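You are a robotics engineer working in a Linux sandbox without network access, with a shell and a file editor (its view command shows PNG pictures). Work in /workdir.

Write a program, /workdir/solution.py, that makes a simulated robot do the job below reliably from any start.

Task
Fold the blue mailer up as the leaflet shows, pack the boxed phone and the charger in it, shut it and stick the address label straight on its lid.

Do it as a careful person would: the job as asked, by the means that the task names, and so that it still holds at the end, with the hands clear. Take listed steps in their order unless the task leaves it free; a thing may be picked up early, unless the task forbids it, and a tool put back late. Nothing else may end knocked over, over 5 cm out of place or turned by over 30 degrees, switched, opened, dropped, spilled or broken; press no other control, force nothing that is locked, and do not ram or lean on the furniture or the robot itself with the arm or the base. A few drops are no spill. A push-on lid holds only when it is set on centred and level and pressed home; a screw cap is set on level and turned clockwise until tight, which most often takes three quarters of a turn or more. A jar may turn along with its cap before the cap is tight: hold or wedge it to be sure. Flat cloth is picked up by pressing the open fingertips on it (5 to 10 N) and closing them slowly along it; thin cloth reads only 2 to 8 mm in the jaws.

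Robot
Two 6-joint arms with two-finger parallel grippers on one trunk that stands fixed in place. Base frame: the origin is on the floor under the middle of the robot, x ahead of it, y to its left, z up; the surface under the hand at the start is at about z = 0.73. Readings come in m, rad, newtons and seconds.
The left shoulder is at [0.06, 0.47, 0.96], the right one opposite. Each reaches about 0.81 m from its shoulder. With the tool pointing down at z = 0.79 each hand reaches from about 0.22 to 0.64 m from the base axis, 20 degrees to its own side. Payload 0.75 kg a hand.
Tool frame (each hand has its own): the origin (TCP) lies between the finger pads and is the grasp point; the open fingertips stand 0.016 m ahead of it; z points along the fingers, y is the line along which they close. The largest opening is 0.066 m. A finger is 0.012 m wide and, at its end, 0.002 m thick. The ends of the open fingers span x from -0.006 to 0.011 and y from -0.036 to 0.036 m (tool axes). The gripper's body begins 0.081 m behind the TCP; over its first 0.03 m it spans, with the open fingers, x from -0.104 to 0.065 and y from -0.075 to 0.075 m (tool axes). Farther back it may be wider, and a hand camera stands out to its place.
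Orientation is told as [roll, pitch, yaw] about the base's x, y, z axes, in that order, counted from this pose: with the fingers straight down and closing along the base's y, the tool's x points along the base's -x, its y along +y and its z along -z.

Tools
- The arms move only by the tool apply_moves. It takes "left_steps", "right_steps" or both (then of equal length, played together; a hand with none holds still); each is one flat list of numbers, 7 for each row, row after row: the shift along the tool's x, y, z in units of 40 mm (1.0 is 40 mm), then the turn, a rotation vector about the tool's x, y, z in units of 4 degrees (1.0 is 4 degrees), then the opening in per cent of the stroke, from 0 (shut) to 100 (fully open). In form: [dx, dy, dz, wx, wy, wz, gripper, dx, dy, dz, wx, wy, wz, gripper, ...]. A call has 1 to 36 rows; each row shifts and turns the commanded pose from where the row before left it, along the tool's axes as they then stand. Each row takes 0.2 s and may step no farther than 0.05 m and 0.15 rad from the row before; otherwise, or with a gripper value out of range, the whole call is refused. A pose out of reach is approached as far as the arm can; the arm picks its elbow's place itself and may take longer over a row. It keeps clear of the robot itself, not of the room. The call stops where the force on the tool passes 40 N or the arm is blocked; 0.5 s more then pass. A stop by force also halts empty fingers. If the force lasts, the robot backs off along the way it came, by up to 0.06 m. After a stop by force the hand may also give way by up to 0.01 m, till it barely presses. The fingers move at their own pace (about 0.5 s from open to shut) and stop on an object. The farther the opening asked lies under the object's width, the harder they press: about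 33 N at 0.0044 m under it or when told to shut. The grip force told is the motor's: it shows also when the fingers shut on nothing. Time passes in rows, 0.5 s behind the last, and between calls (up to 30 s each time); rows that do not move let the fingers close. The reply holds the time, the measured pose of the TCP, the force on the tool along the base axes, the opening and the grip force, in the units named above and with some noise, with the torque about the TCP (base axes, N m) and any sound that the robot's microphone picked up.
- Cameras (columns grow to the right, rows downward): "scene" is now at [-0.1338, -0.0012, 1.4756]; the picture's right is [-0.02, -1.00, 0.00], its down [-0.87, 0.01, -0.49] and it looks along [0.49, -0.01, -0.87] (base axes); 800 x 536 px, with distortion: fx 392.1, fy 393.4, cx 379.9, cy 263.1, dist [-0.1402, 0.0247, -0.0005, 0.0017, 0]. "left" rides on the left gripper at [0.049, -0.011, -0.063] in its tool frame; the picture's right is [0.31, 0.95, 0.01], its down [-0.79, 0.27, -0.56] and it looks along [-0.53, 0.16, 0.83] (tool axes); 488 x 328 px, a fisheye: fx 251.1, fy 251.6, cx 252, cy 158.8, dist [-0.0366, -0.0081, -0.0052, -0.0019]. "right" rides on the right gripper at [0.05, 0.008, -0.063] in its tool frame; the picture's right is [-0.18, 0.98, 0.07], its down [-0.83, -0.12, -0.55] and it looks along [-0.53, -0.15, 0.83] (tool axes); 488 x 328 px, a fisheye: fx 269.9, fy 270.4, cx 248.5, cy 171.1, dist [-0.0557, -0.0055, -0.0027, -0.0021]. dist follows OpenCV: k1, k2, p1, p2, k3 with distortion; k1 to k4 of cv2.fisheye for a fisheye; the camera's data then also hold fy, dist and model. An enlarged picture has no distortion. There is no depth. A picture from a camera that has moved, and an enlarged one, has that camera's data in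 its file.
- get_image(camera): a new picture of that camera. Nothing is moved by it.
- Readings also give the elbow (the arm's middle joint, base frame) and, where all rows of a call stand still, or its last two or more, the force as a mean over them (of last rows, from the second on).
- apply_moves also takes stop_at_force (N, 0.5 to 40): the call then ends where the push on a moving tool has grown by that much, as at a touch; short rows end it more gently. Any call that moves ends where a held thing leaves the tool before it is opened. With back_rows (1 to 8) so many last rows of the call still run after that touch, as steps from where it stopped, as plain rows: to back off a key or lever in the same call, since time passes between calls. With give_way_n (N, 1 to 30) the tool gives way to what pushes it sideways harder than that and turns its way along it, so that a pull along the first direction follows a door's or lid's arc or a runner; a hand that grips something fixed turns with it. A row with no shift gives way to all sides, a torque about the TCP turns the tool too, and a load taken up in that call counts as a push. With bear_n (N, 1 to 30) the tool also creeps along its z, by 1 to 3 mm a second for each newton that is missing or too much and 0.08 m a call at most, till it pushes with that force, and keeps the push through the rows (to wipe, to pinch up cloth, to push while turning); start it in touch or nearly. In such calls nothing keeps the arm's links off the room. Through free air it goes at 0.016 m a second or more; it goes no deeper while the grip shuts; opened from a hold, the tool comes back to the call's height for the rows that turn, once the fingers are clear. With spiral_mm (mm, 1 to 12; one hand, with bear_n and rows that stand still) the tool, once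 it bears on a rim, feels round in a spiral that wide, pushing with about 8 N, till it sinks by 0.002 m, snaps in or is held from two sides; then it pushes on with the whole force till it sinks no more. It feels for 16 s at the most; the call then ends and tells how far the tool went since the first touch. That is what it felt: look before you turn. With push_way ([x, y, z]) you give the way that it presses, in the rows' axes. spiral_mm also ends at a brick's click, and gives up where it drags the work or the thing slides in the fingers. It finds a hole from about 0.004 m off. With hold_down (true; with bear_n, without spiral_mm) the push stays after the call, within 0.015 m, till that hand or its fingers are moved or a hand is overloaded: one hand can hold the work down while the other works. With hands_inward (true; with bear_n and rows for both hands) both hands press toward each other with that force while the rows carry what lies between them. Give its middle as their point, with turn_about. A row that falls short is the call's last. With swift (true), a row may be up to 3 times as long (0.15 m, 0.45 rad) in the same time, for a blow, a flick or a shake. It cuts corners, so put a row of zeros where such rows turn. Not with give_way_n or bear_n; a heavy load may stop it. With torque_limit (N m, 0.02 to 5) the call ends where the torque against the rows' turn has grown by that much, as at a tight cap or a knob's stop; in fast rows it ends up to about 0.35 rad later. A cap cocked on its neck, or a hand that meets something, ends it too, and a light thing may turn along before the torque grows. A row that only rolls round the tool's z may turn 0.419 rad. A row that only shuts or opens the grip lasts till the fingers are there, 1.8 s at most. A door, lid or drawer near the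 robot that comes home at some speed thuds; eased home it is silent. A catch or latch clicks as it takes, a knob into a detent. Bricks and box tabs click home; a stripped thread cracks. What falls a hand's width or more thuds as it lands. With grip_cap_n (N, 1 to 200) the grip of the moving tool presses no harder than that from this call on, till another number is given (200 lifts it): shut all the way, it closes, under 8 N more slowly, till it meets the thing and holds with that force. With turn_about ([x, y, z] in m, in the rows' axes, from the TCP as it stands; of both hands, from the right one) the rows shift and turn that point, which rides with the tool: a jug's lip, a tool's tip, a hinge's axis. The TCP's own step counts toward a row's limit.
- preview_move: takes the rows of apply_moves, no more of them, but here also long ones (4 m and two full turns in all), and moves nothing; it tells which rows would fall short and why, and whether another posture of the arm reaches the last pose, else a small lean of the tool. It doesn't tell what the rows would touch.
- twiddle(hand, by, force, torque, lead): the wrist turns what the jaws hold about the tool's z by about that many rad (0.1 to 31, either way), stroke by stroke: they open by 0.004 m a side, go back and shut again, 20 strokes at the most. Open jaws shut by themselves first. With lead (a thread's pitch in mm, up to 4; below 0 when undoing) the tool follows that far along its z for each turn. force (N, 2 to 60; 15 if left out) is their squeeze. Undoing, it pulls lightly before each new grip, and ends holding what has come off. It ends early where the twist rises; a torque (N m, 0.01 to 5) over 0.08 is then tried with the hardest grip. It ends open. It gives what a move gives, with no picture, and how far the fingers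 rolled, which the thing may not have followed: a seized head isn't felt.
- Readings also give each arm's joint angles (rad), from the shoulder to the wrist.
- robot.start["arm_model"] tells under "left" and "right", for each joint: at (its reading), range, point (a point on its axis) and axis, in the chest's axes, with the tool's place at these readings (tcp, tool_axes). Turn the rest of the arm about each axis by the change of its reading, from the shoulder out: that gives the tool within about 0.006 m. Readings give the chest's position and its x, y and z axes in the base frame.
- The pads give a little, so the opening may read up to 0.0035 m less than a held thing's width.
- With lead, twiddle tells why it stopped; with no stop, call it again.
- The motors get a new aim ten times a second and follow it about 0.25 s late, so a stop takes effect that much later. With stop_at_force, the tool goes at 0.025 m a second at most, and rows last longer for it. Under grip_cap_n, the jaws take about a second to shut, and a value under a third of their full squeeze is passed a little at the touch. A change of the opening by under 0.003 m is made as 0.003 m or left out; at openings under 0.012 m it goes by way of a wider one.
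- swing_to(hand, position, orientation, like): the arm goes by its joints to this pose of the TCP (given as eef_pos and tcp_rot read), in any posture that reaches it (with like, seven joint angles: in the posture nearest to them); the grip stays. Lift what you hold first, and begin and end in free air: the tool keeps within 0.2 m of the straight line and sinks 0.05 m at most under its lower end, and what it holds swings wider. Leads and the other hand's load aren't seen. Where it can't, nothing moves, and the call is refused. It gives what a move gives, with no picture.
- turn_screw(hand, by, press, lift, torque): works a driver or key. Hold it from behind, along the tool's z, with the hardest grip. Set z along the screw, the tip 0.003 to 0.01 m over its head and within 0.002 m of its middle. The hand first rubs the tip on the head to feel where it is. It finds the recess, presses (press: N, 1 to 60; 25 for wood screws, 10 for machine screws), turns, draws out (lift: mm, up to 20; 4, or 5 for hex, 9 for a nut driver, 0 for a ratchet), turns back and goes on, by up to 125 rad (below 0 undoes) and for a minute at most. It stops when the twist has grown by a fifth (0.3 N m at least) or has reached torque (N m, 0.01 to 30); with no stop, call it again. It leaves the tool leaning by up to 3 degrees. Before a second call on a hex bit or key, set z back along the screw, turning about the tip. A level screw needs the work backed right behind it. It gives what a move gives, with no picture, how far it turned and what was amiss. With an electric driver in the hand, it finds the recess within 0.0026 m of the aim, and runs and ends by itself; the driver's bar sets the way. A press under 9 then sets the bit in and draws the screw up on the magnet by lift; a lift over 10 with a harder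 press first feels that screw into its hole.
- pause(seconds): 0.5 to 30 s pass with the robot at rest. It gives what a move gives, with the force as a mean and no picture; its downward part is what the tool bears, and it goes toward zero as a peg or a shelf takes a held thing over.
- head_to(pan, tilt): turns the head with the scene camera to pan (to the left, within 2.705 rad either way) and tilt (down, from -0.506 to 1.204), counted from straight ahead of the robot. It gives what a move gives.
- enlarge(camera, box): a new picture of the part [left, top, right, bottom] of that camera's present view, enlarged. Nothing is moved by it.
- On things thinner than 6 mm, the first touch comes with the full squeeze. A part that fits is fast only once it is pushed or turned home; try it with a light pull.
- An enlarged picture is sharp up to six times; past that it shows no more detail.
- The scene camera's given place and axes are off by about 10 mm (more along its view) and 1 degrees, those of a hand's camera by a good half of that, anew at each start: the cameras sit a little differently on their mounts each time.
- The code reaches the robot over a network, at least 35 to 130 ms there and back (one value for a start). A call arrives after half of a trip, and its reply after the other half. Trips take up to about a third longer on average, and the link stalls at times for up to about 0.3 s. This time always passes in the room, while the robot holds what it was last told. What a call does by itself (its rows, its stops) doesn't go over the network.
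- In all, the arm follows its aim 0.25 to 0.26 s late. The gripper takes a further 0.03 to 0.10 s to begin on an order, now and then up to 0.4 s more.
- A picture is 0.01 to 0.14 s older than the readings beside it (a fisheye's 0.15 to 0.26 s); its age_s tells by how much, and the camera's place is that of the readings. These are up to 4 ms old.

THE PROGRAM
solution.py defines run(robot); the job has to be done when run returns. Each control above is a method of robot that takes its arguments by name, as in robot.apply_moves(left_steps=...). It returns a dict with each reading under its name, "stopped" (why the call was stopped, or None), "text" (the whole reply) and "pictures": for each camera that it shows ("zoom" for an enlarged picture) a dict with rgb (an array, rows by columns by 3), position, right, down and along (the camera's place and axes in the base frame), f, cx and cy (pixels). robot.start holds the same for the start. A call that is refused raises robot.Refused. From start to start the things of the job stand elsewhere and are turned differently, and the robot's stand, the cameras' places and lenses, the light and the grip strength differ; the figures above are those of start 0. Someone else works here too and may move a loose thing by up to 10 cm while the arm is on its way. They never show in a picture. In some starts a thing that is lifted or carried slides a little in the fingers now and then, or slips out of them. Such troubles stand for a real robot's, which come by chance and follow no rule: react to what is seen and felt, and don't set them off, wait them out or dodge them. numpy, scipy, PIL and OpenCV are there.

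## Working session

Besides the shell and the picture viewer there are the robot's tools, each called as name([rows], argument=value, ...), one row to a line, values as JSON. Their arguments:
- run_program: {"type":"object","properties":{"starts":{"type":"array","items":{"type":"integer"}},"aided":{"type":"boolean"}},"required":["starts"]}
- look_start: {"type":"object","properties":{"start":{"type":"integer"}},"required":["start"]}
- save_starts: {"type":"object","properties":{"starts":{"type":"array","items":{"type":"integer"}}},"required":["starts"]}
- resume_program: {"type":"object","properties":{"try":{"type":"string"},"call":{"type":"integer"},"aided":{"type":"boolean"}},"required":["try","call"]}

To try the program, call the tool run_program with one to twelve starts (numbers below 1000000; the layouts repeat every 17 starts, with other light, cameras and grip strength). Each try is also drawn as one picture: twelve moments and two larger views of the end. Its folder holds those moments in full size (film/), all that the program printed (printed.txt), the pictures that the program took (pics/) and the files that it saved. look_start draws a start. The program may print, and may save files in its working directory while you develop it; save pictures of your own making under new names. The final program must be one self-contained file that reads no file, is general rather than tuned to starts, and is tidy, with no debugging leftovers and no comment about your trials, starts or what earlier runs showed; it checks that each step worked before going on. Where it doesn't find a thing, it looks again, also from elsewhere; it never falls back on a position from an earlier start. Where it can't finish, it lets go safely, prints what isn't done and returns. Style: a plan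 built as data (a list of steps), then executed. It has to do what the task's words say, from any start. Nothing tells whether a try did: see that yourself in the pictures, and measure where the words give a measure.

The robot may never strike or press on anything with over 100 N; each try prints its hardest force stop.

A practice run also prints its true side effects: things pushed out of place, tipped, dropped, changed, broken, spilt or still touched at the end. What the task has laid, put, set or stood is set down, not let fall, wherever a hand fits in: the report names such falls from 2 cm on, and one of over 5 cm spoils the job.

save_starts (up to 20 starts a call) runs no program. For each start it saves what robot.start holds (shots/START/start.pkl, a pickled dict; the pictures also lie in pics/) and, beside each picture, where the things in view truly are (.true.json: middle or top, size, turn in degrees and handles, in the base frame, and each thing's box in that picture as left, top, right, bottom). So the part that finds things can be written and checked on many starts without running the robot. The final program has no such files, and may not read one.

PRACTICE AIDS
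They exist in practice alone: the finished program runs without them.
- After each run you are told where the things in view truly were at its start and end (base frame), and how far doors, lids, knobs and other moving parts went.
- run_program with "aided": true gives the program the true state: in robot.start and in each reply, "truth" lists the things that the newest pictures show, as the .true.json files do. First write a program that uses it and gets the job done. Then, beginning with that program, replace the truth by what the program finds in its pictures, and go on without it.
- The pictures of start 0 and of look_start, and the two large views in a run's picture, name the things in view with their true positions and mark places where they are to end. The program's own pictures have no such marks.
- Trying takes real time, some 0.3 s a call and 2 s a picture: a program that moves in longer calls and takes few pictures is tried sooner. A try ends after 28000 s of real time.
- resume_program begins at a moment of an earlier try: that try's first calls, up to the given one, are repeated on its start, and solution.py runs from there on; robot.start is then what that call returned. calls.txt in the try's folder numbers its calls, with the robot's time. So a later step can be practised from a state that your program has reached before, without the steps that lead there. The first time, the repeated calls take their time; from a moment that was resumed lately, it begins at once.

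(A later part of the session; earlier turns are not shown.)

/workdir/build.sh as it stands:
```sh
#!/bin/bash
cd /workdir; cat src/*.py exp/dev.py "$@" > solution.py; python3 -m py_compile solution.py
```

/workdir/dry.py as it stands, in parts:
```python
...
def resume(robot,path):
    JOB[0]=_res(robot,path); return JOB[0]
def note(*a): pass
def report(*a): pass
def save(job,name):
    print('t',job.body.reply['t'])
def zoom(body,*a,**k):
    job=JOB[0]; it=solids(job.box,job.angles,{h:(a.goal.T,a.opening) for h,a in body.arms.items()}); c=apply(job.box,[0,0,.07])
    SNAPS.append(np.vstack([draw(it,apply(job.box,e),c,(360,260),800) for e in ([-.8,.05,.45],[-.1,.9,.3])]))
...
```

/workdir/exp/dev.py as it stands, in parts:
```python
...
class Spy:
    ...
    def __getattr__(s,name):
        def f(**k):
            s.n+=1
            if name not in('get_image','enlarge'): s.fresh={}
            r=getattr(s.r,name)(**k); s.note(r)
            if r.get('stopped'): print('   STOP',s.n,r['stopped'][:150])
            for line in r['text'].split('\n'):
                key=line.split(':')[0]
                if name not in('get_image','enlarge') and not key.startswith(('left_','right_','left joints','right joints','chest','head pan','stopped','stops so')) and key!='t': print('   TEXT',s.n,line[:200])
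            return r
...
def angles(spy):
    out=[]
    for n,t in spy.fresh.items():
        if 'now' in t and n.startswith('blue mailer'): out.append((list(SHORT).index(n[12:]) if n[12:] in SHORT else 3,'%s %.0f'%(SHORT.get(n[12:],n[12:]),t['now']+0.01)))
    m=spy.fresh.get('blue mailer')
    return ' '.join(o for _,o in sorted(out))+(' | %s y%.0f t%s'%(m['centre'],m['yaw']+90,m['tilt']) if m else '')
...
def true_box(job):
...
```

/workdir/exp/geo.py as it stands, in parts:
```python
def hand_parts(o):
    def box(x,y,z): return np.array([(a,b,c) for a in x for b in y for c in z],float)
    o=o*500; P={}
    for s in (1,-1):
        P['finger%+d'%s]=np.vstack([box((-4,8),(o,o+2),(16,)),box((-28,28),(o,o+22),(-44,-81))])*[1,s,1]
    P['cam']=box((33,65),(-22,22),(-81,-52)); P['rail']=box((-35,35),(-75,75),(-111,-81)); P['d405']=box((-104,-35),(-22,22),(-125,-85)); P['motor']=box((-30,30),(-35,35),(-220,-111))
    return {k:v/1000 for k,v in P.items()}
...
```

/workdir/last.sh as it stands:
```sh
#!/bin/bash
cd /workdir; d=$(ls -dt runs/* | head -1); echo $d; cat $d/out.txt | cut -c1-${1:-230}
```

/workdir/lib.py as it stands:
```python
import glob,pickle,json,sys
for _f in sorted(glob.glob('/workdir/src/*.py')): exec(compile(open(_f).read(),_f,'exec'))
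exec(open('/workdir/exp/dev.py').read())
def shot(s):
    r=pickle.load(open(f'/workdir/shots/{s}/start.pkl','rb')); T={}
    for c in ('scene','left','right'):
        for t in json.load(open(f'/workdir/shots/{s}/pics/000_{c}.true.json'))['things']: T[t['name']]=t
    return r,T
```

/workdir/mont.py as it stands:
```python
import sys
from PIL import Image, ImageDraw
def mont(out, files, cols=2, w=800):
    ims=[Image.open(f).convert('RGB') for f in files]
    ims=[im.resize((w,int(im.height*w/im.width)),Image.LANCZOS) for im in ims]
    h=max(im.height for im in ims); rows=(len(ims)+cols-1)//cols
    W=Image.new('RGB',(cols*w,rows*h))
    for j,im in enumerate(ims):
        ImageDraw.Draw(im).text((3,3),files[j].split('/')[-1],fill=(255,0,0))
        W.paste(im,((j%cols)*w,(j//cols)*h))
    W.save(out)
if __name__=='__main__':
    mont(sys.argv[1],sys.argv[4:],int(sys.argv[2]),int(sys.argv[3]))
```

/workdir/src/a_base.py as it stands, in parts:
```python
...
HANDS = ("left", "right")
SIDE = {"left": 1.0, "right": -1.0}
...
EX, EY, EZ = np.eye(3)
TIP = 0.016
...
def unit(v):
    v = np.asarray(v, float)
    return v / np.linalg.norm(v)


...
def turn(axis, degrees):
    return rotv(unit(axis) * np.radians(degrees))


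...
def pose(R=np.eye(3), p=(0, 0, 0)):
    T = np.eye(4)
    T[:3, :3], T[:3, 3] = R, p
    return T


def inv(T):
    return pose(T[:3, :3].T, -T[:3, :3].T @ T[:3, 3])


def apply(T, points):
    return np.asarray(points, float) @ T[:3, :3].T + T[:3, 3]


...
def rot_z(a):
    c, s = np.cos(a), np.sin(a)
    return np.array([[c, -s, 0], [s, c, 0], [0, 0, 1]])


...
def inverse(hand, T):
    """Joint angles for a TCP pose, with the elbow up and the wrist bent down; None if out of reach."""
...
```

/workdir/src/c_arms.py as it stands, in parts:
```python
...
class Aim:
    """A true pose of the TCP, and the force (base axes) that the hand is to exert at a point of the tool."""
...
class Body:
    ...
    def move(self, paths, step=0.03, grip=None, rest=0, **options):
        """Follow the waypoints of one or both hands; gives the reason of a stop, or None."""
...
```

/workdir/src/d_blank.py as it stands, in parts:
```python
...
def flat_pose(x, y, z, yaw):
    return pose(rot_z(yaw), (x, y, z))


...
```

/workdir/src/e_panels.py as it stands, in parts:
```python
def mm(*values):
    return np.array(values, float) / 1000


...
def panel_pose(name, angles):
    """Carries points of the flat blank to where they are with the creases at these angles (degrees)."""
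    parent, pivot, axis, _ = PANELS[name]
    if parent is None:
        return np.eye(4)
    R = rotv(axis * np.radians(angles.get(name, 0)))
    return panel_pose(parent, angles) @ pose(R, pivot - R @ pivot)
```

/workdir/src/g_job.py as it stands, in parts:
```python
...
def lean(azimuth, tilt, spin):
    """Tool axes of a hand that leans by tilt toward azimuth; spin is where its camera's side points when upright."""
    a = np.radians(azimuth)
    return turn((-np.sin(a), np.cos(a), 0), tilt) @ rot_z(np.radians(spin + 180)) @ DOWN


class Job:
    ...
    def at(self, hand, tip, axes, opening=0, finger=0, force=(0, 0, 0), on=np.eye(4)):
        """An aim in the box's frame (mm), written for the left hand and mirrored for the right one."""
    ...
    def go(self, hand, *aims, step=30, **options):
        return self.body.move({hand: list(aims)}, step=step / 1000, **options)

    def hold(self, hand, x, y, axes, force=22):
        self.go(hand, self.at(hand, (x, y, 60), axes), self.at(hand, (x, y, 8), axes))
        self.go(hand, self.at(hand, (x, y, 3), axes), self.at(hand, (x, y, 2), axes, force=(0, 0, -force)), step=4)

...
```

View /workdir/pics/top.png

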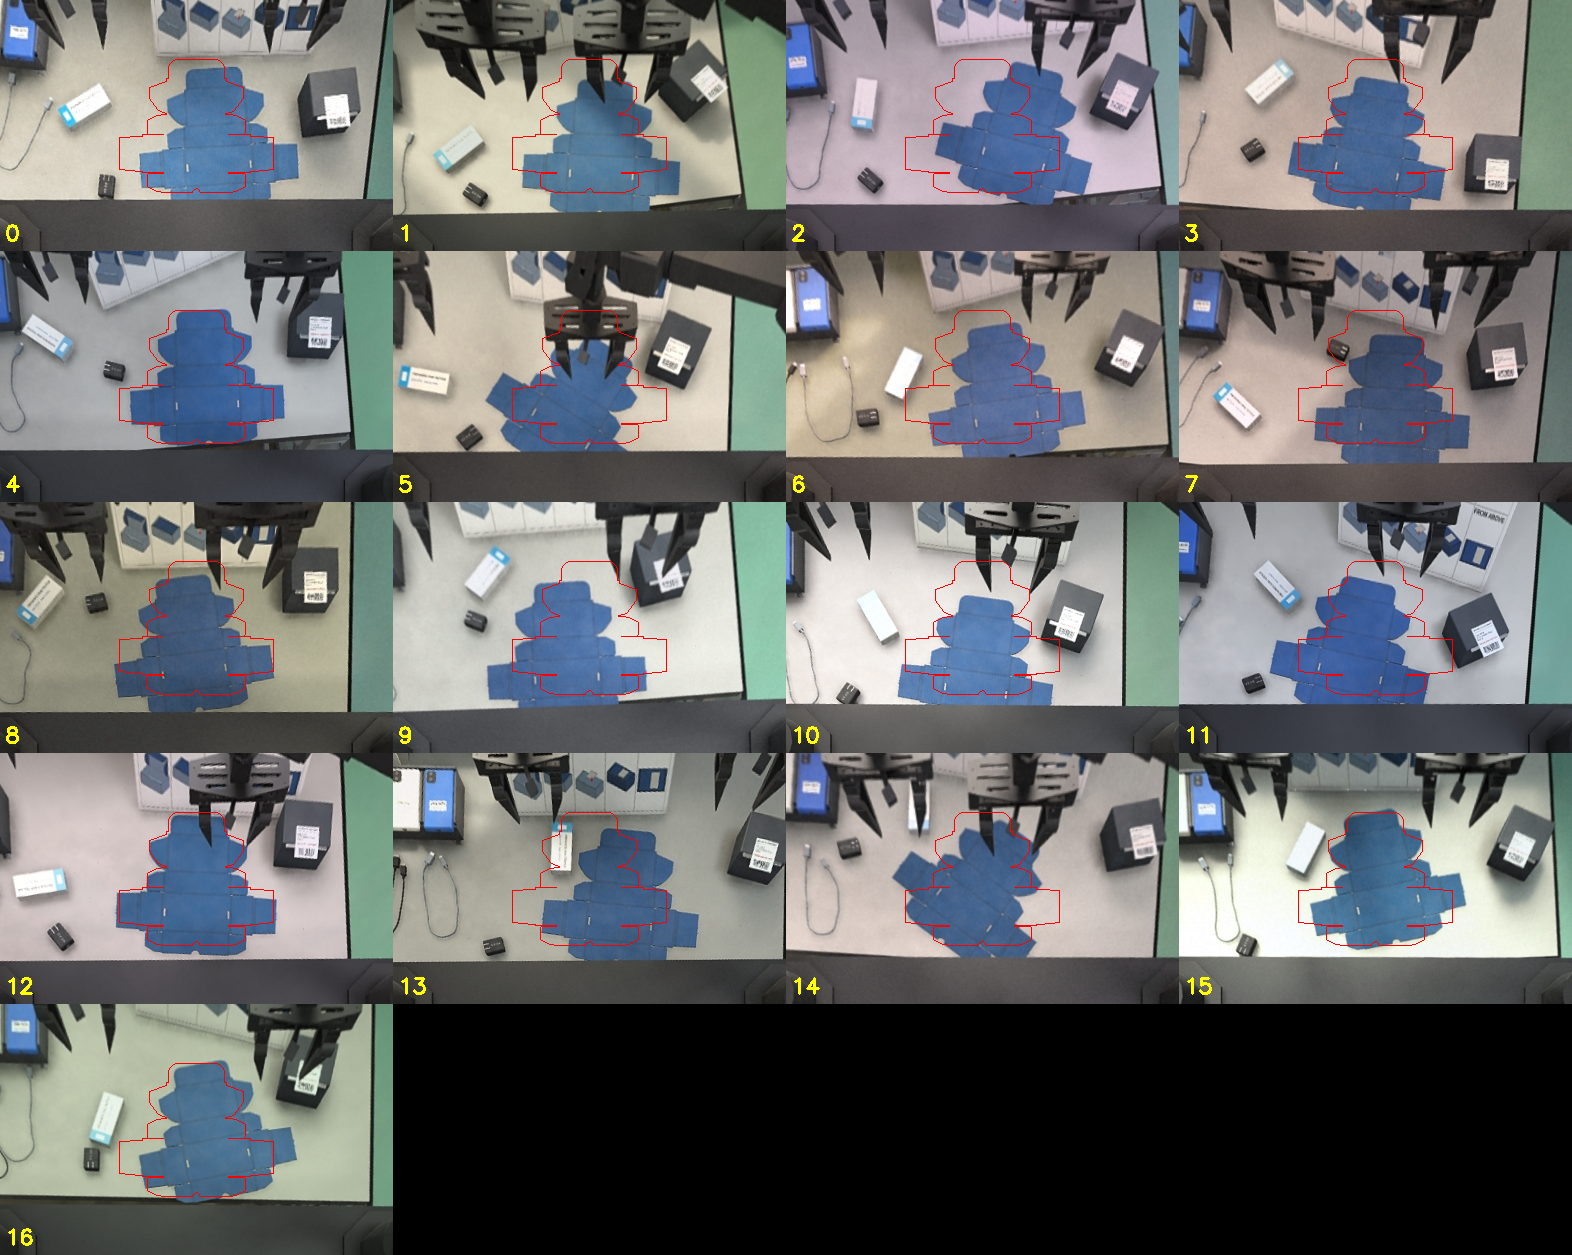

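```bash
cd /workdir && cat top.py && python3 -c "
exec(open('lib.py').read())
for s in range(17):
    r,T=shot(s); print(s,*['%s %s %d |'%(n[-5:],(np.array(T[n]['centre'][:2])*1000).astype(int),T[n]['yaw']+90) for n in ('blue mailer','boxed phone','charger','address label') if n in T])
"
```

```text
exec(open('lib.py').read())
ims=[]
for s in range(17):
    r,T=shot(s); v=View(r['pictures']['scene']); z=T['blue mailer']['foot_top_z'][0]
    c=0.0028; ys=np.arange(0.55,-0.55,-c); xs=np.arange(0.8,0.1,-c)
    Y,X=np.meshgrid(ys,xs); im=sample(v.rgb,v.project(np.stack([X,Y,X*0+z],-1))).astype(np.uint8).copy()
    P=OUTLINE+[0.37,0]; cv2.polylines(im,[np.c_[(0.55-P[:,1])/c,(0.8-P[:,0])/c].astype(np.int32)],True,(255,0,0),1)
    cv2.putText(im,str(s),(5,240),0,0.7,(255,255,0),2); ims.append(im)
    print(s,*[(n[:5],T[n]['centre'][:2],T[n]['yaw']) for n in ('blue mailer','boxed phone','charger','label feeder','address label') if n in T])
ims+=[ims[0]*0]*3
cv2.imwrite('pics/top.png',np.vstack([np.hstack(ims[i:i+4]) for i in range(0,20,4)])[...,::-1])
0 ailer [317 -63] 3 | phone [469 300] 31 | arger [259 244] 264 | label [ 404 -347] 7 |
1 ailer [324 -37] -4 | phone [395 352] 37 | arger [270 309] -34 | label [ 507 -308] 41 |
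2 ailer [351 -75] -15 | phone [492 336] 82 | arger [286 322] -42 | label [ 458 -342] -24 |
3 ailer [335  25] -10 | phone [576 292] 221 | arger [388 339] 214 | label [ 278 -305] -4 |
4 ailer [355 -42] 2 | phone [532 398] 146 | arger [443 217] -14 | label [ 490 -326] -3 |
5 ailer [294  73] -33 | phone [418 439] -11 | arger [267 320] 218 | label [ 428 -215] -24 |
6 ailer [334 -61] 8 | phone [450 225] 245 | arger [332 326] 187 | label [ 450 -358] -25 |
7 ailer [326 -28] -4 | phone [386 406] -44 | arger [543 123] 155 | label [ 442 -308] 7 |
8 ailer [338   2] 7 | phone [522 420] 51 | arger [520 267] 14 | label [ 505 -302] 0 |
9 ailer [308  54] 1 | phone [594 256] 230 | arger [467 295] -23 | label [ 512 -209] 13 |
10 ailer [269  19] -7 | phone [466 292] -59 | arger [249 375] 236 | label [ 399 -221] -19 |
11 ailer [313  65] -12 | phone [544 259] 133 | arger [281 327] 201 | label [ 354 -286] 24 |
12 ailer [347 -18] -3 | phone [420 395] 189 | arger [282 345] -52 | label [ 474 -288] -5 |
13 ailer [332 -87] -6 | phone [537  73] 268 | arger [268 262] 13 | label [ 458 -444] -16 |
14 ailer [358  63] -36 | phone [635 186] 89 | arger [524 381] 194 | label [ 478 -389] 11 |
15 ailer [374 -41] 12 | phone [520 188] 63 | arger [252 354] 67 | label [ 468 -375] -24 |
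16 ailer [358 -77] 11 | phone [452 228] 71 | arger [345 270] 88 | label [ 513 -297] -12 |
```

```bash
cd /workdir && python3 - <<'EOF'
s=open('src/g_job.py').read()
i=s.index('    def hold(')
s=s[:i]+'''    def both(self, *makers, step=30, **options):
        return self.body.move({hand: [make(hand) for make in makers] for hand in HANDS}, step=step / 1000, **options)

    def hold(self, hand, x, y, axes, force=26, opening=0, via=(0, 0, 60)):
        def tips(z, force=0):
            return self.at(hand, (x, y, z), axes, opening, force=(0, 0, -force))

        self.go(hand, self.at(hand, np.add((x, y, 0), via), axes, opening), tips(8))
        self.go(hand, tips(3), tips(2, force), step=4)

    def let_go(self, hand, way=(0, 0, 60)):
        T = self.body.arms[hand].goal.T
        self.go(hand, Aim(T), Aim(pose(p=self.box[:3, :3] @ (mm(*way) * [1, SIDE[hand], 1])) @ T), step=20)

    def drag(self, goal, force=10):
        def tips(z, force=0):
            return lambda hand: self.at(hand, (-15, 70, z), lean(135, 22, 265), force=(0, 0, -force))

        self.both(tips(80), tips(8))
        self.both(tips(3), tips(2, force), step=4)
        paths = {}
        for hand, arm in self.body.arms.items():
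            A, T = arm.goal, goal @ inv(self.box) @ arm.goal.T
            push = A.force + 0.5 * force * unit(T[:3, 3] - A.T[:3, 3])
            paths[hand] = [Aim(A.T, push, A.at), Aim(T, push, A.at), Aim(T, A.force, A.at)]
        self.body.move(paths, step=0.008)
        self.box = goal
        self.both(tips(3), tips(80), step=20)

    def prise(self, hand, panel, edge, azimuth, axes, finger, top=42, push=12):
        """Drag a flat panel's edge up by friction, so that it stays a little raised."""
        out, edge = rot_z(np.radians(azimuth))[:, 0], np.array([*edge, 0.0])

        def finger_at(point, force=(0, 0, 0)):
            return self.at(hand, point, axes, 66, finger, force)

        self.go(hand, finger_at(edge + 6 * out + 60 * EZ), finger_at(edge + 6 * out + 7 * EZ))
        path = [finger_at(edge + 5 * out, -4 * EZ), finger_at(edge - out, -push * out - 3 * EZ)]
        for angle in np.linspace(0, top, 9):
            T = panel_pose(panel, {panel: angle})
            point, radial = 1000 * apply(T, (edge - out) / 1000), T[:3, :3] @ out
            path.append(finger_at(point, -push * radial + T[:3, 2]))
        self.go(hand, *path, step=3)
        self.go(hand, finger_at(point + 6 * out), finger_at(edge + 6 * out + 25 * EZ), step=10)
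'''
open('src/g_job.py','w').write(s)
EOF
cat > exp/e14.py <<'EOF'
def spot(panel,p,**a):
    T=panel_pose(panel,{k.replace('_',' '):v for k,v in a.items()}); return 1000*apply(T,mm(*p)),T[:3,2]
def main(robot):
    job=resume(robot,'020_start8/ck_up.pkl'); body=job.body; job.angles.update(back=85,lid=8)
    zoom(body,job.box); true_box(job); job.go('left',job.at('left',(-40,230,120),lean(0,0,0)),job.at('left',(-40,230,120),lean(0,0,260)))
    job.go('right',job.at('right',(-40,200,120),lean(0,0,260)))
    job.drag(flat_pose(0.385,0,job.box[2,3],0))
    job.both(lambda h:job.at(h,(-40,170,110),lean(90,20,270))); zoom(body,job.box); true_box(job); report(body,job.box,'dragged'); save(job,'fwd')
    h='left'; o='right'; N=('FW',); job.touch=['front']; y=35
    job.hold(o,-24,10,lean(90,35,270),28,40)
    R=turn(EY,-7)@lean(90,20,270)
    job.prise(h,'front',(-110,y),180,R,1,top=48); note(job,h,'free',*N); zoom(body,job.box); true_box(job)
    job.go(h,job.at(h,(-114,y,3),R,66,1),step=8); note(job,h,'bite',*N)
    for a,g,d in ((14,66,11),(30,66,14),(45,55,16),(60,45,18),(75,35,18),(88,25,18)):
        job.angles['front']=a; p,n=spot('front',(-110,y,0),front=a)
        job.go(h,job.at(h,p-d*EZ,turn(EY,-7)@lean(90,20+a/6,270),g,1,6*n+[5*n[2],0,-2*n[0]*n[2]]),step=5); note(job,h,a,*N)
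    zoom(body,job.box)
    job.angles['front']=45
    job.go(h,job.at(h,(-100,y,36),R,60,1),job.at(h,(-100,y+30,70),R,60,1),step=15); note(job,h,'free',*N); zoom(body,job.box); true_box(job); save(job,'fw')
EOF
python3 dry.py exp/e14.py
```

```text
Traceback (most recent call last):
  File "/workdir/dry.py", line 72, in <module>
    try: main(Dry())
         ~~~~^^^^^^^
  File "exp/e14.py", line 7, in main
    job.drag(flat_pose(0.385,0,job.box[2,3],0))
    ~~~~~~~~^^^^^^^^^^^^^^^^^^^^^^^^^^^^^^^^^^^
  File "/workdir/src/g_job.py", line 48, in drag
    self.both(tips(80), tips(8))
    ~~~~~~~~~^^^^^^^^^^^^^^^^^^^
  File "/workdir/src/g_job.py", line 31, in both
    return self.body.move({hand: [make(hand) for make in makers] for hand in HANDS}, step=step / 1000, **options)
           ~~~~~~~~~~~~~~^^^^^^^^^^^^^^^^^^^^^^^^^^^^^^^^^^^^^^^^^^^^^^^^^^^^^^^^^^^^^^^^^^^^^^^^^^^^^^^^^^^^^^^^
  File "/workdir/dry.py", line 46, in mv
    ROWS.clear(); r=_mv(self,paths,*a,**k); best={}
                    ~~~^^^^^^^^^^^^^^^^^^^
  File "/workdir/src/c_arms.py", line 152, in move
    new = [arm.command_for(A.toward(B, s, change)) for arm, A, B, change in zip(arms, starts, ends, turns)]
           ~~~~~~~~~~~~~~~^^^^^^^^^^^^^^^^^^^^^^^^
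  File "/workdir/dry.py", line 35, in cf
    r=_cf(self,goal); ROWS.append((self.hand,self.q.copy(),{h:(a.goal.T,a.opening) for h,a in JOB[0].body.arms.items()})); return r
  File "/workdir/src/c_arms.py", line 87, in command_for
    raise Trouble(f"the {self.hand} hand can't reach {np.round(goal.T[:3, 3] * 1000)} {q}")
Trouble: the left hand can't reach [311.  74. 765.] [ 1.1  0.6  1.9 -0.4  0.4  3. ]
```

View /workdir/pics/dry.png

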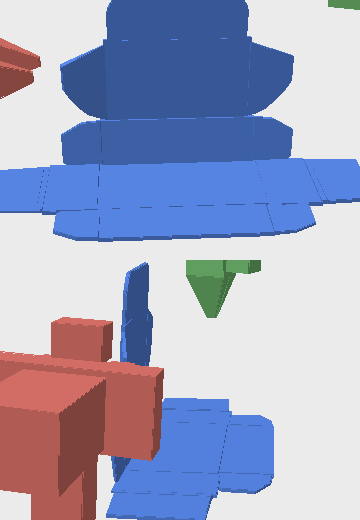

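```bash
cd /workdir && sed -i 's/lean(135, 22, 265)/lean(120, 28, 90)/' src/g_job.py && sed -i 's/,270)/,90)/g; s/lean(0,0,260)/lean(0,0,90)/g' exp/e14.py && python3 dry.py exp/e14.py 2>&1 | tail -20
```

```text
  File "exp/e14.py", line 7, in main
    job.drag(flat_pose(0.385,0,job.box[2,3],0))
    ~~~~~~~~^^^^^^^^^^^^^^^^^^^^^^^^^^^^^^^^^^^
  File "/workdir/src/g_job.py", line 48, in drag
    self.both(tips(80), tips(8))
    ~~~~~~~~~^^^^^^^^^^^^^^^^^^^
  File "/workdir/src/g_job.py", line 31, in both
    return self.body.move({hand: [make(hand) for make in makers] for hand in HANDS}, step=step / 1000, **options)
           ~~~~~~~~~~~~~~^^^^^^^^^^^^^^^^^^^^^^^^^^^^^^^^^^^^^^^^^^^^^^^^^^^^^^^^^^^^^^^^^^^^^^^^^^^^^^^^^^^^^^^^
  File "/workdir/dry.py", line 46, in mv
    ROWS.clear(); r=_mv(self,paths,*a,**k); best={}
                    ~~~^^^^^^^^^^^^^^^^^^^
  File "/workdir/src/c_arms.py", line 152, in move
    new = [arm.command_for(A.toward(B, s, change)) for arm, A, B, change in zip(arms, starts, ends, turns)]
           ~~~~~~~~~~~~~~~^^^^^^^^^^^^^^^^^^^^^^^^
  File "/workdir/dry.py", line 35, in cf
    r=_cf(self,goal); ROWS.append((self.hand,self.q.copy(),{h:(a.goal.T,a.opening) for h,a in JOB[0].body.arms.items()})); return r
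  File "/workdir/src/c_arms.py", line 87, in command_for
    raise Trouble(f"the {self.hand} hand can't reach {np.round(goal.T[:3, 3] * 1000)} {q}")
Trouble: the left hand can't reach [311.  72. 788.] [ 1.   0.5  2.  -0.2  0.2 -0.2]
```

```bash
cd /workdir && python3 -c "
exec(open('lib.py').read())
for tip in ([0.31,0.07,0.73],[0.37,0.07,0.73],[0.40,0.10,0.77],[0.37,0.0,0.80]):
  print(tip,'tilt 0..70 step 10')
  for az in (45,70,90,110,130,150,180,210):
    o=[]
    for t in range(0,80,10):
        R=lean(az,t,120); q=inverse('left',pose(R,tip-R[:,2]*TIP)); o.append('  -  ' if q is None else '%.2f'%q[4]+('*' if abs(q[3])>2.6 else ' '))
    print('  %3d'%az,*o)
"
```

```text
[0.31, 0.07, 0.73] tilt 0..70 step 10
   45 0.85  0.82  0.83  0.90  1.00  1.12  1.26  1.41 
   70 0.85  0.70  0.61  0.60  0.68  0.82  0.99  1.16 
   90 0.85  0.63  0.44  0.36  0.47  0.67  0.90  1.13 
  110 0.85  0.58  0.32  0.14  0.33  0.62* 0.92* 1.20*
  130 0.85  0.58  0.30  0.09  0.32* 0.62* 0.93* 1.21*
  150 0.85  0.62  0.41  0.32  0.43  0.65  0.90  1.14 
  180 0.85  0.73  0.66  0.67  0.75  0.88  1.04  1.21 
  210 0.85  0.87  0.93  1.03  1.14  1.28  1.42  1.56 
[0.37, 0.07, 0.73] tilt 0..70 step 10
   45 0.95  0.94  0.97  1.04  1.14  1.26  1.39  1.52 
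   70 0.95  0.82  0.74  0.72  0.78  0.89  1.03  1.19 
   90 0.95  0.74  0.56  0.47  0.52  0.67  0.87  1.07 
  110 0.95  0.68  0.42  0.23  0.31  0.55  0.82  1.08*
  130 0.95  0.67  0.38  0.08  0.22* 0.53* 0.83* 1.11*
  150 0.95  0.69  0.45  0.28  0.35  0.57  0.82  1.07 
  180 0.95  0.79  0.68  0.65  0.71  0.82  0.98  1.14 
  210 0.95  0.94  0.97  1.03  1.13  1.25  1.38  1.51 
[0.4, 0.1, 0.77] tilt 0..70 step 10
   45 1.02  1.03  1.08  1.15  1.25  1.36  1.49  1.61 
   70 1.02  0.91  0.85  0.84  0.89  0.98  1.11  1.25 
   90 1.02  0.83  0.67  0.58  0.60  0.72  0.88  1.07 
  110 1.02  0.77  0.53  0.34  0.34  0.52  0.77  1.03 
  130 1.02  0.74  0.46  0.17  0.14* 0.44* 0.75* 1.05*
  150 1.02  0.76  0.50  0.28  0.27  0.49  0.76  1.03 
  180 1.02  0.85  0.71  0.65  0.67  0.78  0.93  1.10 
  210 1.02  0.98  0.98  1.02  1.10  1.20  1.32  1.45 
[0.37, 0.0, 0.8] tilt 0..70 step 10
   45 1.30  1.25  1.23  1.24  1.28  1.35  1.43  1.53 
   70 1.30  1.12  0.97  0.88  0.86  0.90  1.00  1.12 
   90 1.30  1.04  0.81  0.63  0.54  0.58  0.72  0.91 
  110 1.30  0.99  0.70  0.43  0.23  0.31  0.55  0.82*
  130 1.30  0.98  0.68  0.39  0.13  0.24* 0.53* 0.81*
  150 1.30  1.01  0.76  0.55  0.43  0.48  0.65  0.87 
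  180 1.30  1.13  1.00  0.93  0.91  0.96  1.05  1.17 
  210 1.30  1.29  1.32  1.36  1.43  1.52  1.61  1.71 
```

```bash
cd /workdir && sed -i 's/(-15, 70, z), lean(120, 28, 90)/(-25, 125, z), lean(150, 10, 90)/' src/g_job.py && sed -i 's/lean(90,35,90)/lean(90,35,90)/' exp/e14.py && sed -i 's/^    try: main(Dry())/    try: main(Dry())\n    except Trouble as e: print("TROUBLE",e,[(f.name,f.lineno) for f in traceback.extract_tb(e.__traceback__)][1:3])/' dry.py && python3 dry.py exp/e14.py 2>&1 | tail -20
```

```text
  drag:48 l+r body 5(lrail/left wing)
  drag:49 l+r plat 12(lrail) fing -1(rfinger+1/right outer) body 5(lrail/left wing)
  drag:55 l+r fing -1(rfinger+1/right outer) body -15(lrail/left wing)
  drag:57 l+r fing -1(rfinger+1/right outer) body 4(lrail/left wing)
t 142.4
  hold:37 r body -1(rrail/flap)
  hold:38 r body 0(rrail/lid)
  prise:66 l plat -33(lrail) q5 0.26
  prise:72 l plat -35(lrail) q5 0.24
  prise:73 l plat -17(lfinger-1) q5 0.30
  main:13 l plat -36(lrail) q5 0.25
  main:16 l plat -31(lrail) q5 0.20
TROUBLE the left hand can't reach [246.  40. 750.] [ 1.1  0.6  2.   0.4  0.2 -0.8] [('main', 16), ('go', 28)]
```

```bash
cd /workdir && sed -i 's/lean(150, 10, 90)/lean(170, 10, 90)/' src/g_job.py && sed -i "s/R,1,top=48/R,-1,top=48/; s/R,66,1)/R,66,-1)/; s/,g,1,6/,g,-1,6/; s/R,60,1)/R,60,-1)/g; s/lean(90,20,90)$/lean(90,10,90)/; s/20+a\/6/10/; s/y=35/y=50/; s/job.hold(o,-24,10,lean(90,35,90),28,40)/job.hold(o,-28,10,lean(90,35,90),28,36)/" exp/e14.py && python3 dry.py exp/e14.py 2>&1 | tail -20
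```

```text
  drag:48 l+r body 7(lrail/left wing)
  drag:49 l+r plat 10(lrail) fing -1(rfinger+1/right outer) body 7(lrail/left wing)
  drag:55 l+r fing -1(rfinger+1/right outer) body -14(lrail/left wing)
  drag:57 l+r fing -1(rfinger+1/right outer) body 6(lrail/left wing)
t 142.4
  hold:37 r body 2(rrail/flap)
  hold:38 r body 4(rrail/lid)
  prise:66 l hands 10(ld405/rail)
  prise:72 l hands -0(ld405/d405)
  prise:73 l hands 5(ld405/d405)
  main:13 l hands 9(ld405/rail)
  main:16 l hands 9(ld405/rail)
  main:16 l hands 11(lrail/d405)
  main:16 l hands 7(ld405/d405)
  main:16 l hands 1(ld405/d405)
  main:16 l hands -8(ld405/d405)
  main:16 l hands -14(ld405/d405)
  main:19 l hands -9(ld405/d405)
t 167.89999999999998
```

View /workdir/pics/dry.png

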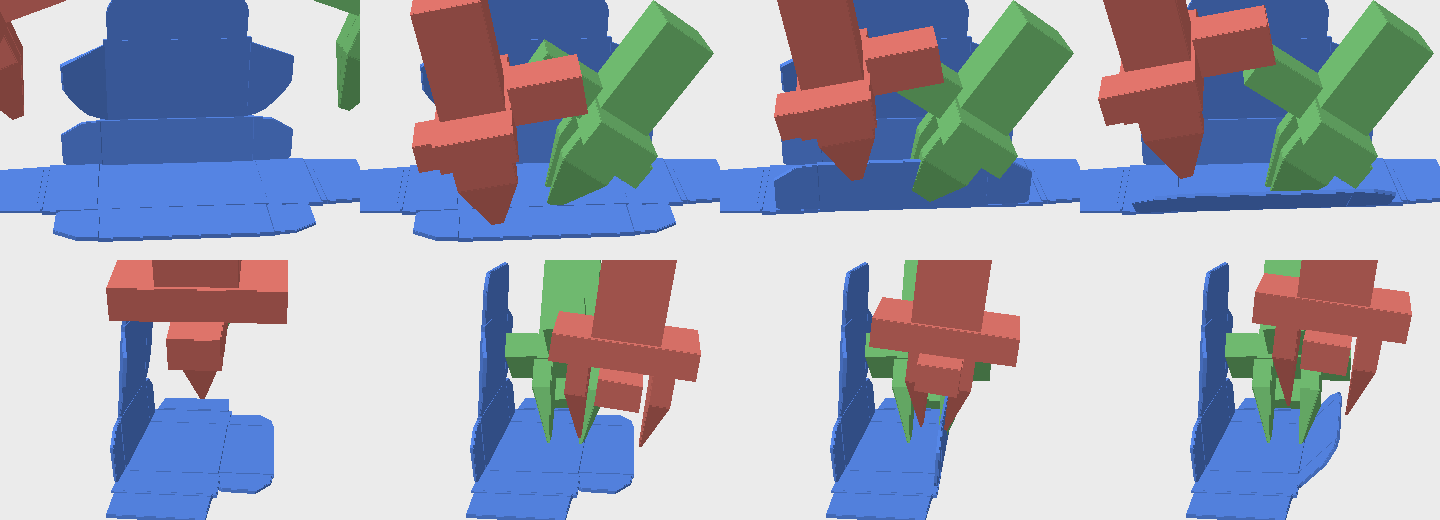

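```bash
cd /workdir && sed -i "s/R,-1,top=48/R,1,top=48/; s/R,66,-1)/R,66,1)/; s/,g,-1,6/,g,1,6/; s/R,60,-1)/R,60,1)/g; s/lean(90,10,90)/lean(90,12,270)/g; s/y=50/y=45/; s/job.hold(o,-28,10,lean(90,35,90),28,36)/job.hold(o,-26,10,lean(90,35,270),28,36)/; s/lean(90,20,90))); zoom/lean(90,20,90)),lambda h:job.at(h,(-60,170,110),lean(80,20,270))); zoom/" exp/e14.py && python3 dry.py exp/e14.py 2>&1 | tail -20
```

```text
  drag:48 l+r body 7(lrail/left wing)
  drag:49 l+r plat 10(lrail) fing -1(rfinger+1/right outer) body 7(lrail/left wing)
  drag:55 l+r fing -1(rfinger+1/right outer) body -14(lrail/left wing)
  drag:57 l+r fing -1(rfinger+1/right outer) body 6(lrail/left wing)
t 147.6
  hold:37 r body 0(rrail/flap)
  hold:38 r body 3(rrail/lid)
  prise:72 l hands 8(lcam/cam)
  main:16 l hands 9(lcam/cam)
  main:16 l hands 6(lcam/cam)
  main:16 l hands 7(lcam/cam)
  main:16 l hands 10(lcam/cam)
  main:16 l hands 10(lcam/cam)
  main:19 l hands 10(lcam/cam)
t 173.09999999999997
```

```bash
cd /workdir && python3 - <<'EOF'
s=open('src/g_job.py').read()
s=s.replace("""        self.body.move(paths, step=0.008)
        self.box = goal
""","""        self.box = goal
        self.body.move(paths, step=0.008)
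""")
open('src/g_job.py','w').write(s)
EOF
sed -i 's/job.hold(o,-26,10,lean(90,35,270),28,36)/job.hold(o,-26,12,lean(95,35,275),28,36)/' exp/e14.py; ./build.sh exp/e14.py
```

```text
(no output)
```

resume_program(try="020_start8", call=72, aided=true)

```text
start 8: the program ran to its end; ended at 171 s after 26 calls; force stops 1, the hardest at 40 N; side effects: post box is still touched; picture: runs/022_start8/film.png
truly, at the start (base frame, m): blue mailer middle [0.338, 0.002, 0.728], turned -83.0 degrees; boxed phone middle [0.522, 0.42, 0.735], turned -39.0 degrees; blue mailer inside top [0.342, 0.002, 0.73], turned -83.0 degrees; charger middle [0.52, 0.267, 0.736], turned -76.0 degrees; address label middle [0.505, -0.302, 0.802], turned -90.0 degrees; blue mailer left inner wall middle [0.315, 0.188, 0.728], turned to -0.0 degrees (shut 90.0, open 0.0); blue mailer left wall top middle [0.319, 0.156, 0.728], turned to -0.0 degrees (shut 90.0, open 0.0); blue mailer left outer wall middle [0.323, 0.124, 0.728], turned to -0.0 degrees (shut 90.0, open 0.0); blue mailer left back ear middle [0.403, 0.123, 0.728], turned to 0.0 degrees (shut 90.0, open 0.0); blue mailer left lid wing middle [0.484, 0.124, 0.728], turned to 0.0 degrees (shut 90.0, open 0.0); blue mailer left front ear middle [0.245, 0.103, 0.728], turned to -0.0 degrees (shut 90.0, open 0.0); blue mailer back wall middle [0.418, 0.012, 0.728], turned to -0.0 degrees (shut 90.0, open 0.0); blue mailer right front ear middle [0.273, -0.12, 0.728], turned to -0.0 degrees (shut 90.0, open 0.0); blue mailer front wall middle [0.258, -0.008, 0.728], turned to 0.0 degrees (shut 90.0, open 0.0); blue mailer right outer wall middle [0.353, -0.12, 0.728], turned to -0.0 degrees (shut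 90.0, open 0.0); blue mailer lid middle [0.497, 0.021, 0.728], turned to -0.0 degrees (shut 90.0, open 0.0)
truly, at the end (base frame, m): blue mailer middle [0.384, -0.002, 0.728], turned -91.0 degrees; boxed phone middle [0.522, 0.42, 0.735], turned -39.0 degrees; blue mailer inside top [0.388, -0.002, 0.73], turned -91.0 degrees; address label middle [0.505, -0.302, 0.802], turned -90.0 degrees; blue mailer front wall middle [0.303, -0.001, 0.729], turned to 1.2 degrees (shut 90.0, open 0.0); blue mailer back wall middle [0.441, -0.003, 0.758], turned to 80.3 degrees (shut 90.0, open 0.0); blue mailer left front ear middle [0.306, 0.111, 0.729], turned to 0.8 degrees (shut 90.0, open 0.0); blue mailer right outer wall middle [0.383, -0.125, 0.728], turned to 0.1 degrees (shut 90.0, open 0.0); blue mailer right front ear middle [0.303, -0.114, 0.729], turned to 0.4 degrees (shut 90.0, open 0.0); blue mailer right back ear middle [0.44, -0.115, 0.756], turned to -1.4 degrees (shut 90.0, open 0.0); blue mailer left outer wall middle [0.385, 0.121, 0.728], turned to 0.0 degrees (shut 90.0, open 0.0); blue mailer lid middle [0.447, -0.003, 0.837], turned to 8.2 degrees (shut 90.0, open 0.0); blue mailer right wall top middle [0.383, -0.158, 0.729], turned to 0.2 degrees (shut 90.0, open 0.0); blue mailer left lid wing middle [0.45, 0.101, 0.837], turned to -5.6 degrees (shut 90.0, open 0.0); blue mailer left wall top middle [0.386, 0.154, 0.728], turned to 0.3 degrees (shut 90.0, open 0.0); blue mailer right lid wing middle [0.446, -0.106, 0.837], turned to 0.1 degrees (shut 90.0, open 0.0)
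truly, parts that move: blue mailer left inner wall turns from 90 (shut) to 0 (open) degrees: -0 at the start, -0 to -0 on the way, -0 at the end; blue mailer left wall top turns from 90 (shut) to 0 (open) degrees: -0 at the start, -0 to 0.3 on the way, 0.3 at the end; blue mailer left outer wall turns from 90 (shut) to 0 (open) degrees: -0 at the start, -0 to 0.8 on the way, 0 at the end; blue mailer left back ear turns from 90 (shut) to 0 (open) degrees: 0 at the start, -13 to 0 on the way, -1.4 at the end; blue mailer left lid wing turns from 90 (shut) to 0 (open) degrees: 0 at the start, -29.4 to 39.7 on the way, -5.6 at the end; blue mailer left front ear turns from 90 (shut) to 0 (open) degrees: -0 at the start, -0 to 0.8 on the way, 0.8 at the end; blue mailer back wall turns from 90 (shut) to 0 (open) degrees: -0 at the start, -0 to 142.4 on the way, 80.3 at the end; blue mailer right front ear turns from 90 (shut) to 0 (open) degrees: -0 at the start, -0 to 0.4 on the way, 0.4 at the end
```

```bash
cd /workdir && ./last.sh 260
```

```text
runs/022_start8
#82 dragged  L tip[-54.3 173.6 109.8] e[-0.8 -0.2  0.5] F[ 3 -3 -3] R tip[ -61.1 -170.9  108.9] e[-1.9 -1.  -0.4] F[ 2  0 -3] Lfe 1 Lbe -1 Low 0 Lwt 0 Liw 0 Lwg -6 Rfe 0 Row 0 Rwt 0 Riw 0 Rwg 0 | [0.381, -0.001, 0.728] y1 t0
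CHECKPOINT fwd call 82 t 148.6
   STOP 86 stopped in row 8 (right hand): the force on the tool passed its limit at 40 N (the readings are from after the stop); the commanded pose is now the me
#87 free [-115   39   35] e[ 1.1 -5.7 10.2] F[ 1 -1  2] q5 0.6 g65.9 1 [0.384, -0.002, 0.728] y-1 t0
#89 bite [-114   41   12] e[-0.2 -4.5  8.6] F[-3  4  3] q5 0.5 g65.9 1 [0.384, -0.002, 0.728] y-1 t0
#90 14 [-94  37  23] e[14.9 -7.7 19.9] F[ 0  2 -3] q5 0.5 g65.9 1 [0.384, -0.002, 0.728] y-1 t0
#91 30 [-88  39  36] e[15.1 -6.2 20.6] F[-1  1 -4] q5 0.6 g65.9 1 [0.384, -0.002, 0.728] y-1 t0
#92 45 [-78  40  46] e[16.3 -4.9 20.5] F[ 0  1 -4] q5 0.6 g55.1 1 [0.384, -0.002, 0.728] y-1 t0
#93 60 [-68  42  52] e[13.9 -2.7 18.7] F[-1  0 -2] q5 0.6 g45.4 1 [0.384, -0.002, 0.728] y-1 t0
#94 75 [-56  44  56] e[12.6 -1.3 16.7] F[-4  4  0] q5 0.6 g34.9 1 [0.384, -0.002, 0.728] y-1 t0
#95 88 [-46  44  54] e[ 9.1 -0.8 12.2] F[-3  5  0] q5 0.7 g24.8 1 [0.384, -0.002, 0.728] y-1 t0
#97 free [-100   70   79] e[-0.1 -4.5  9.5] F[ 3 -5 -2] q5 0.6 g59.8 1 [0.384, -0.002, 0.728] y-1 t0
CHECKPOINT fw call 98 t 170.6
```

```bash
cd /workdir && tail -15 runs/022_start8/calls.txt | cut -c1-400; ls runs/022_start8/pics runs/022_start8/film; python3 mont.py pics/a.png 2 600 $(ls runs/022_start8/pics/*zoom.png | tail -3 | head -2)
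```

```text
84 153.5 s apply_moves
85 156.3 s apply_moves
86 158.3 s apply_moves
87 160.4 s apply_moves
88 160.5 s enlarge
89 161.7 s apply_moves
90 162.6 s apply_moves
91 163.8 s apply_moves
92 164.9 s apply_moves
93 165.9 s apply_moves
94 167.1 s apply_moves
95 168.0 s apply_moves
96 168.1 s enlarge
97 170.6 s apply_moves
98 170.7 s enlarge
runs/022_start8/film:
00_73s.png
01_78s.png
02_84s.png
03_90s.png
04_107s.png
05_113s.png
06_132s.png
07_142s.png
08_152s.png
09_160s.png
10_171s.png
11_171s.png

runs/022_start8/pics:
092_zoom.json
092_zoom.png
093_zoom.json
093_zoom.png
105_zoom.json
105_zoom.png
113_zoom.json
113_zoom.png
121_zoom.json
121_zoom.png
124_zoom.json
124_zoom.png
```

View /workdir/pics/a.png

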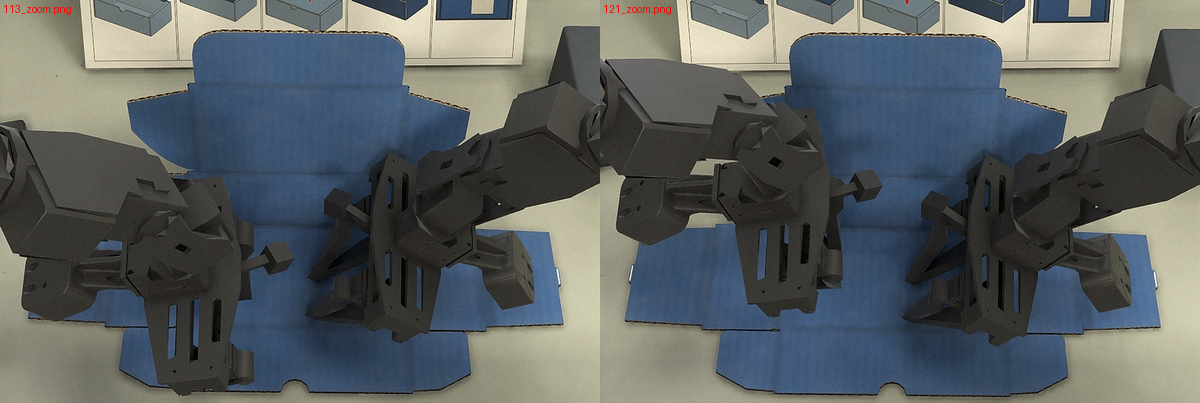

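```bash
cd /workdir && sed -i "s/r\['stopped'\]\[:150\]/r['stopped'][:400]/" exp/dev.py && sed -i "s/P\['cam'\]=box((33,65),(-22,22),(-81,-52))/P['cam']=box((38,65),(-20,20),(-81,-55))/" exp/geo.py && cat >> exp/dev.py <<'EOF'
def spot(panel,p,**a):
    T=panel_pose(panel,{k.replace('_',' '):v for k,v in a.items()}); return 1000*apply(T,mm(*p)),T[:3,2]
EOF
cat > exp/e15.py <<'EOF'
def main(robot):
    job=resume(robot,'022_start8/ck_fwd.pkl'); body=job.body
    h='left'; o='right'; N=('FW','BW'); job.touch=['front']; y=40
    job.hold(o,-31,8,lean(95,35,275),22,28); note(job,o,'hold',*N)
    R=turn(EY,-7)@lean(90,12,270)
    job.prise(h,'front',(-110,y),180,R,1,top=48); note(job,h,'free',*N); note(job,o,'hold',*N); true_box(job)
    job.go(h,job.at(h,(-114,y,3),R,66,1),step=8); note(job,h,'bite',*N)
    for a,g,d in ((14,66,11),(30,66,14),(45,55,16),(60,45,18),(75,35,18),(88,25,18)):
        job.angles['front']=a; p,n=spot('front',(-110,y,0),front=a)
        job.go(h,job.at(h,p-d*EZ,R,g,1,6*n+[5*n[2],0,-2*n[0]*n[2]]),step=5); note(job,h,a,*N)
    zoom(body,job.box)
    job.angles['front']=45
    job.go(h,job.at(h,(-100,y,36),R,60,1),job.at(h,(-100,y+30,70),R,60,1),step=15); note(job,h,'free',*N); zoom(body,job.box); true_box(job); save(job,'fw')
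EOF
python3 dry.py exp/e15.py; ./build.sh exp/e15.py
```

```text
  hold:37 r body 9(rrail/flap)
  hold:38 r body 12(rrail/lid)
  prise:72 l hands 5(lcam/cam)
  prise:73 l hands 10(lcam/cam)
  main:10 l hands 8(lcam/cam)
  main:10 l hands 5(lcam/cam)
  main:10 l hands 3(lcam/cam)
  main:10 l hands 7(lcam/cam)
  main:10 l hands 7(lcam/cam)
  main:13 l hands 7(lcam/cam)
t 173.89999999999995
```

resume_program(try="022_start8", call=82, aided=true)

```text
start 8: the program ran to its end; ended at 175 s after 15 calls; force stops 0; side effects: post box is still touched; picture: runs/023_start8/film.png
truly, at the start (base frame, m): blue mailer middle [0.338, 0.002, 0.728], turned -83.0 degrees; boxed phone middle [0.522, 0.42, 0.735], turned -39.0 degrees; blue mailer inside top [0.342, 0.002, 0.73], turned -83.0 degrees; charger middle [0.52, 0.267, 0.736], turned -76.0 degrees; address label middle [0.505, -0.302, 0.802], turned -90.0 degrees; blue mailer left inner wall middle [0.315, 0.188, 0.728], turned to -0.0 degrees (shut 90.0, open 0.0); blue mailer left wall top middle [0.319, 0.156, 0.728], turned to -0.0 degrees (shut 90.0, open 0.0); blue mailer left outer wall middle [0.323, 0.124, 0.728], turned to -0.0 degrees (shut 90.0, open 0.0); blue mailer left back ear middle [0.403, 0.123, 0.728], turned to 0.0 degrees (shut 90.0, open 0.0); blue mailer left lid wing middle [0.484, 0.124, 0.728], turned to 0.0 degrees (shut 90.0, open 0.0); blue mailer left front ear middle [0.245, 0.103, 0.728], turned to -0.0 degrees (shut 90.0, open 0.0); blue mailer back wall middle [0.418, 0.012, 0.728], turned to -0.0 degrees (shut 90.0, open 0.0); blue mailer right front ear middle [0.273, -0.12, 0.728], turned to -0.0 degrees (shut 90.0, open 0.0); blue mailer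 front wall middle [0.258, -0.008, 0.728], turned to 0.0 degrees (shut 90.0, open 0.0); blue mailer right outer wall middle [0.353, -0.12, 0.728], turned to -0.0 degrees (shut 90.0, open 0.0); blue mailer lid middle [0.497, 0.021, 0.728], turned to -0.0 degrees (shut 90.0, open 0.0)
truly, at the end (base frame, m): blue mailer middle [0.386, -0.003, 0.728], turned -92.0 degrees; boxed phone middle [0.522, 0.42, 0.735], turned -39.0 degrees; blue mailer inside top [0.39, -0.003, 0.73], turned -92.0 degrees; address label middle [0.505, -0.302, 0.802], turned -90.0 degrees; blue mailer front wall middle [0.306, -0.001, 0.729], turned to 0.8 degrees (shut 90.0, open 0.0); blue mailer back wall middle [0.443, -0.005, 0.758], turned to 80.3 degrees (shut 90.0, open 0.0); blue mailer left front ear middle [0.311, 0.112, 0.729], turned to 0.8 degrees (shut 90.0, open 0.0); blue mailer right front ear middle [0.303, -0.113, 0.729], turned to 0.4 degrees (shut 90.0, open 0.0); blue mailer right outer wall middle [0.382, -0.126, 0.728], turned to 0.2 degrees (shut 90.0, open 0.0); blue mailer left outer wall middle [0.391, 0.12, 0.728], turned to 0.1 degrees (shut 90.0, open 0.0); blue mailer right back ear middle [0.439, -0.117, 0.756], turned to -1.4 degrees (shut 90.0, open 0.0); blue mailer lid middle [0.449, -0.005, 0.837], turned to 8.2 degrees (shut 90.0, open 0.0); blue mailer right wall top middle [0.381, -0.159, 0.729], turned to 0.2 degrees (shut 90.0, open 0.0); blue mailer left wall top middle [0.392, 0.153, 0.728], turned to 0.3 degrees (shut 90.0, open 0.0); blue mailer left lid wing middle [0.455, 0.098, 0.837], turned to -5.6 degrees (shut 90.0, open 0.0); blue mailer left back ear middle [0.447, 0.107, 0.756], turned to -1.4 degrees (shut 90.0, open 0.0)
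truly, parts that move: blue mailer left inner wall turns from 90 (shut) to 0 (open) degrees: -0 at the start, -0 to -0 on the way, -0 at the end; blue mailer left wall top turns from 90 (shut) to 0 (open) degrees: -0 at the start, -0 to 0.3 on the way, 0.3 at the end; blue mailer left outer wall turns from 90 (shut) to 0 (open) degrees: -0 at the start, -0 to 0.1 on the way, 0.1 at the end; blue mailer left back ear turns from 90 (shut) to 0 (open) degrees: 0 at the start, -1.4 to 0 on the way, -1.4 at the end; blue mailer left lid wing turns from 90 (shut) to 0 (open) degrees: 0 at the start, -5.6 to 0 on the way, -5.6 at the end; blue mailer left front ear turns from 90 (shut) to 0 (open) degrees: -0 at the start, -0 to 0.8 on the way, 0.8 at the end; blue mailer back wall turns from 90 (shut) to 0 (open) degrees: -0 at the start, -0 to 80.4 on the way, 80.3 at the end; blue mailer right front ear turns from 90 (shut) to 0 (open) degrees: -0 at the start, -0 to 0.4 on the way, 0.4 at the end
```

```bash
cd /workdir && ./last.sh 460
```

```text
runs/023_start8
#84 hold [-30  -9   3] e[ 1.1 -1.   0.8] F[-3 -6 27] q5 0.4 g28.1 1/80 [0.381, -0.001, 0.728] y1 t0
#87 free [-116   41   25] e[0.1 1.3 0.2] F[ 1 -2  2] q5 0.6 g65.9 1/80 [0.386, -0.003, 0.728] y-2 t0
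#87 hold [-27 -10   3] e[ 3.9 -2.5  0.9] F[ 1 -3 28] q5 0.4 g27.7 1/80 [0.386, -0.003, 0.728] y-2 t0
#88 bite [-115   42    4] e[-1.3  2.2  0.7] F[-3  4  3] q5 0.5 g65.9 1/80 [0.386, -0.003, 0.728] y-2 t0
#89 14 [-93  40  16] e[15.7 -0.4 12.4] F[-1  1 -3] q5 0.5 g65.9 1/80 [0.386, -0.003, 0.728] y-2 t0
#90 30 [-89  41  28] e[14.   0.7 12.4] F[-1  1 -3] q5 0.6 g65.9 1/80 [0.386, -0.003, 0.728] y-2 t0
#91 45 [-79  42  38] e[14.9  2.1 12. ] F[-1  0 -4] q5 0.6 g55.1 1/80 [0.386, -0.003, 0.728] y-2 t0
#92 60 [-69  44  42] e[12.8  4.3  9. ] F[-1  0 -3] q5 0.6 g45.4 1/80 [0.386, -0.003, 0.728] y-2 t0
#93 75 [-57  45  45] e[11.1  5.2  5.3] F[-3  6  2] q5 0.7 g34.9 1/80 [0.386, -0.003, 0.728] y-2 t0
#94 88 [-47  45  45] e[8.5 5.2 3. ] F[-4  4  1] q5 0.7 g24.8 1/80 [0.386, -0.003, 0.728] y-2 t0
#96 free [-102   71   72] e[-1.6  0.7  1.5] F[ 3 -5 -4] q5 0.7 g59.8 1/80 [0.386, -0.003, 0.728] y-2 t0
CHECKPOINT fw call 97 t 175.2
```

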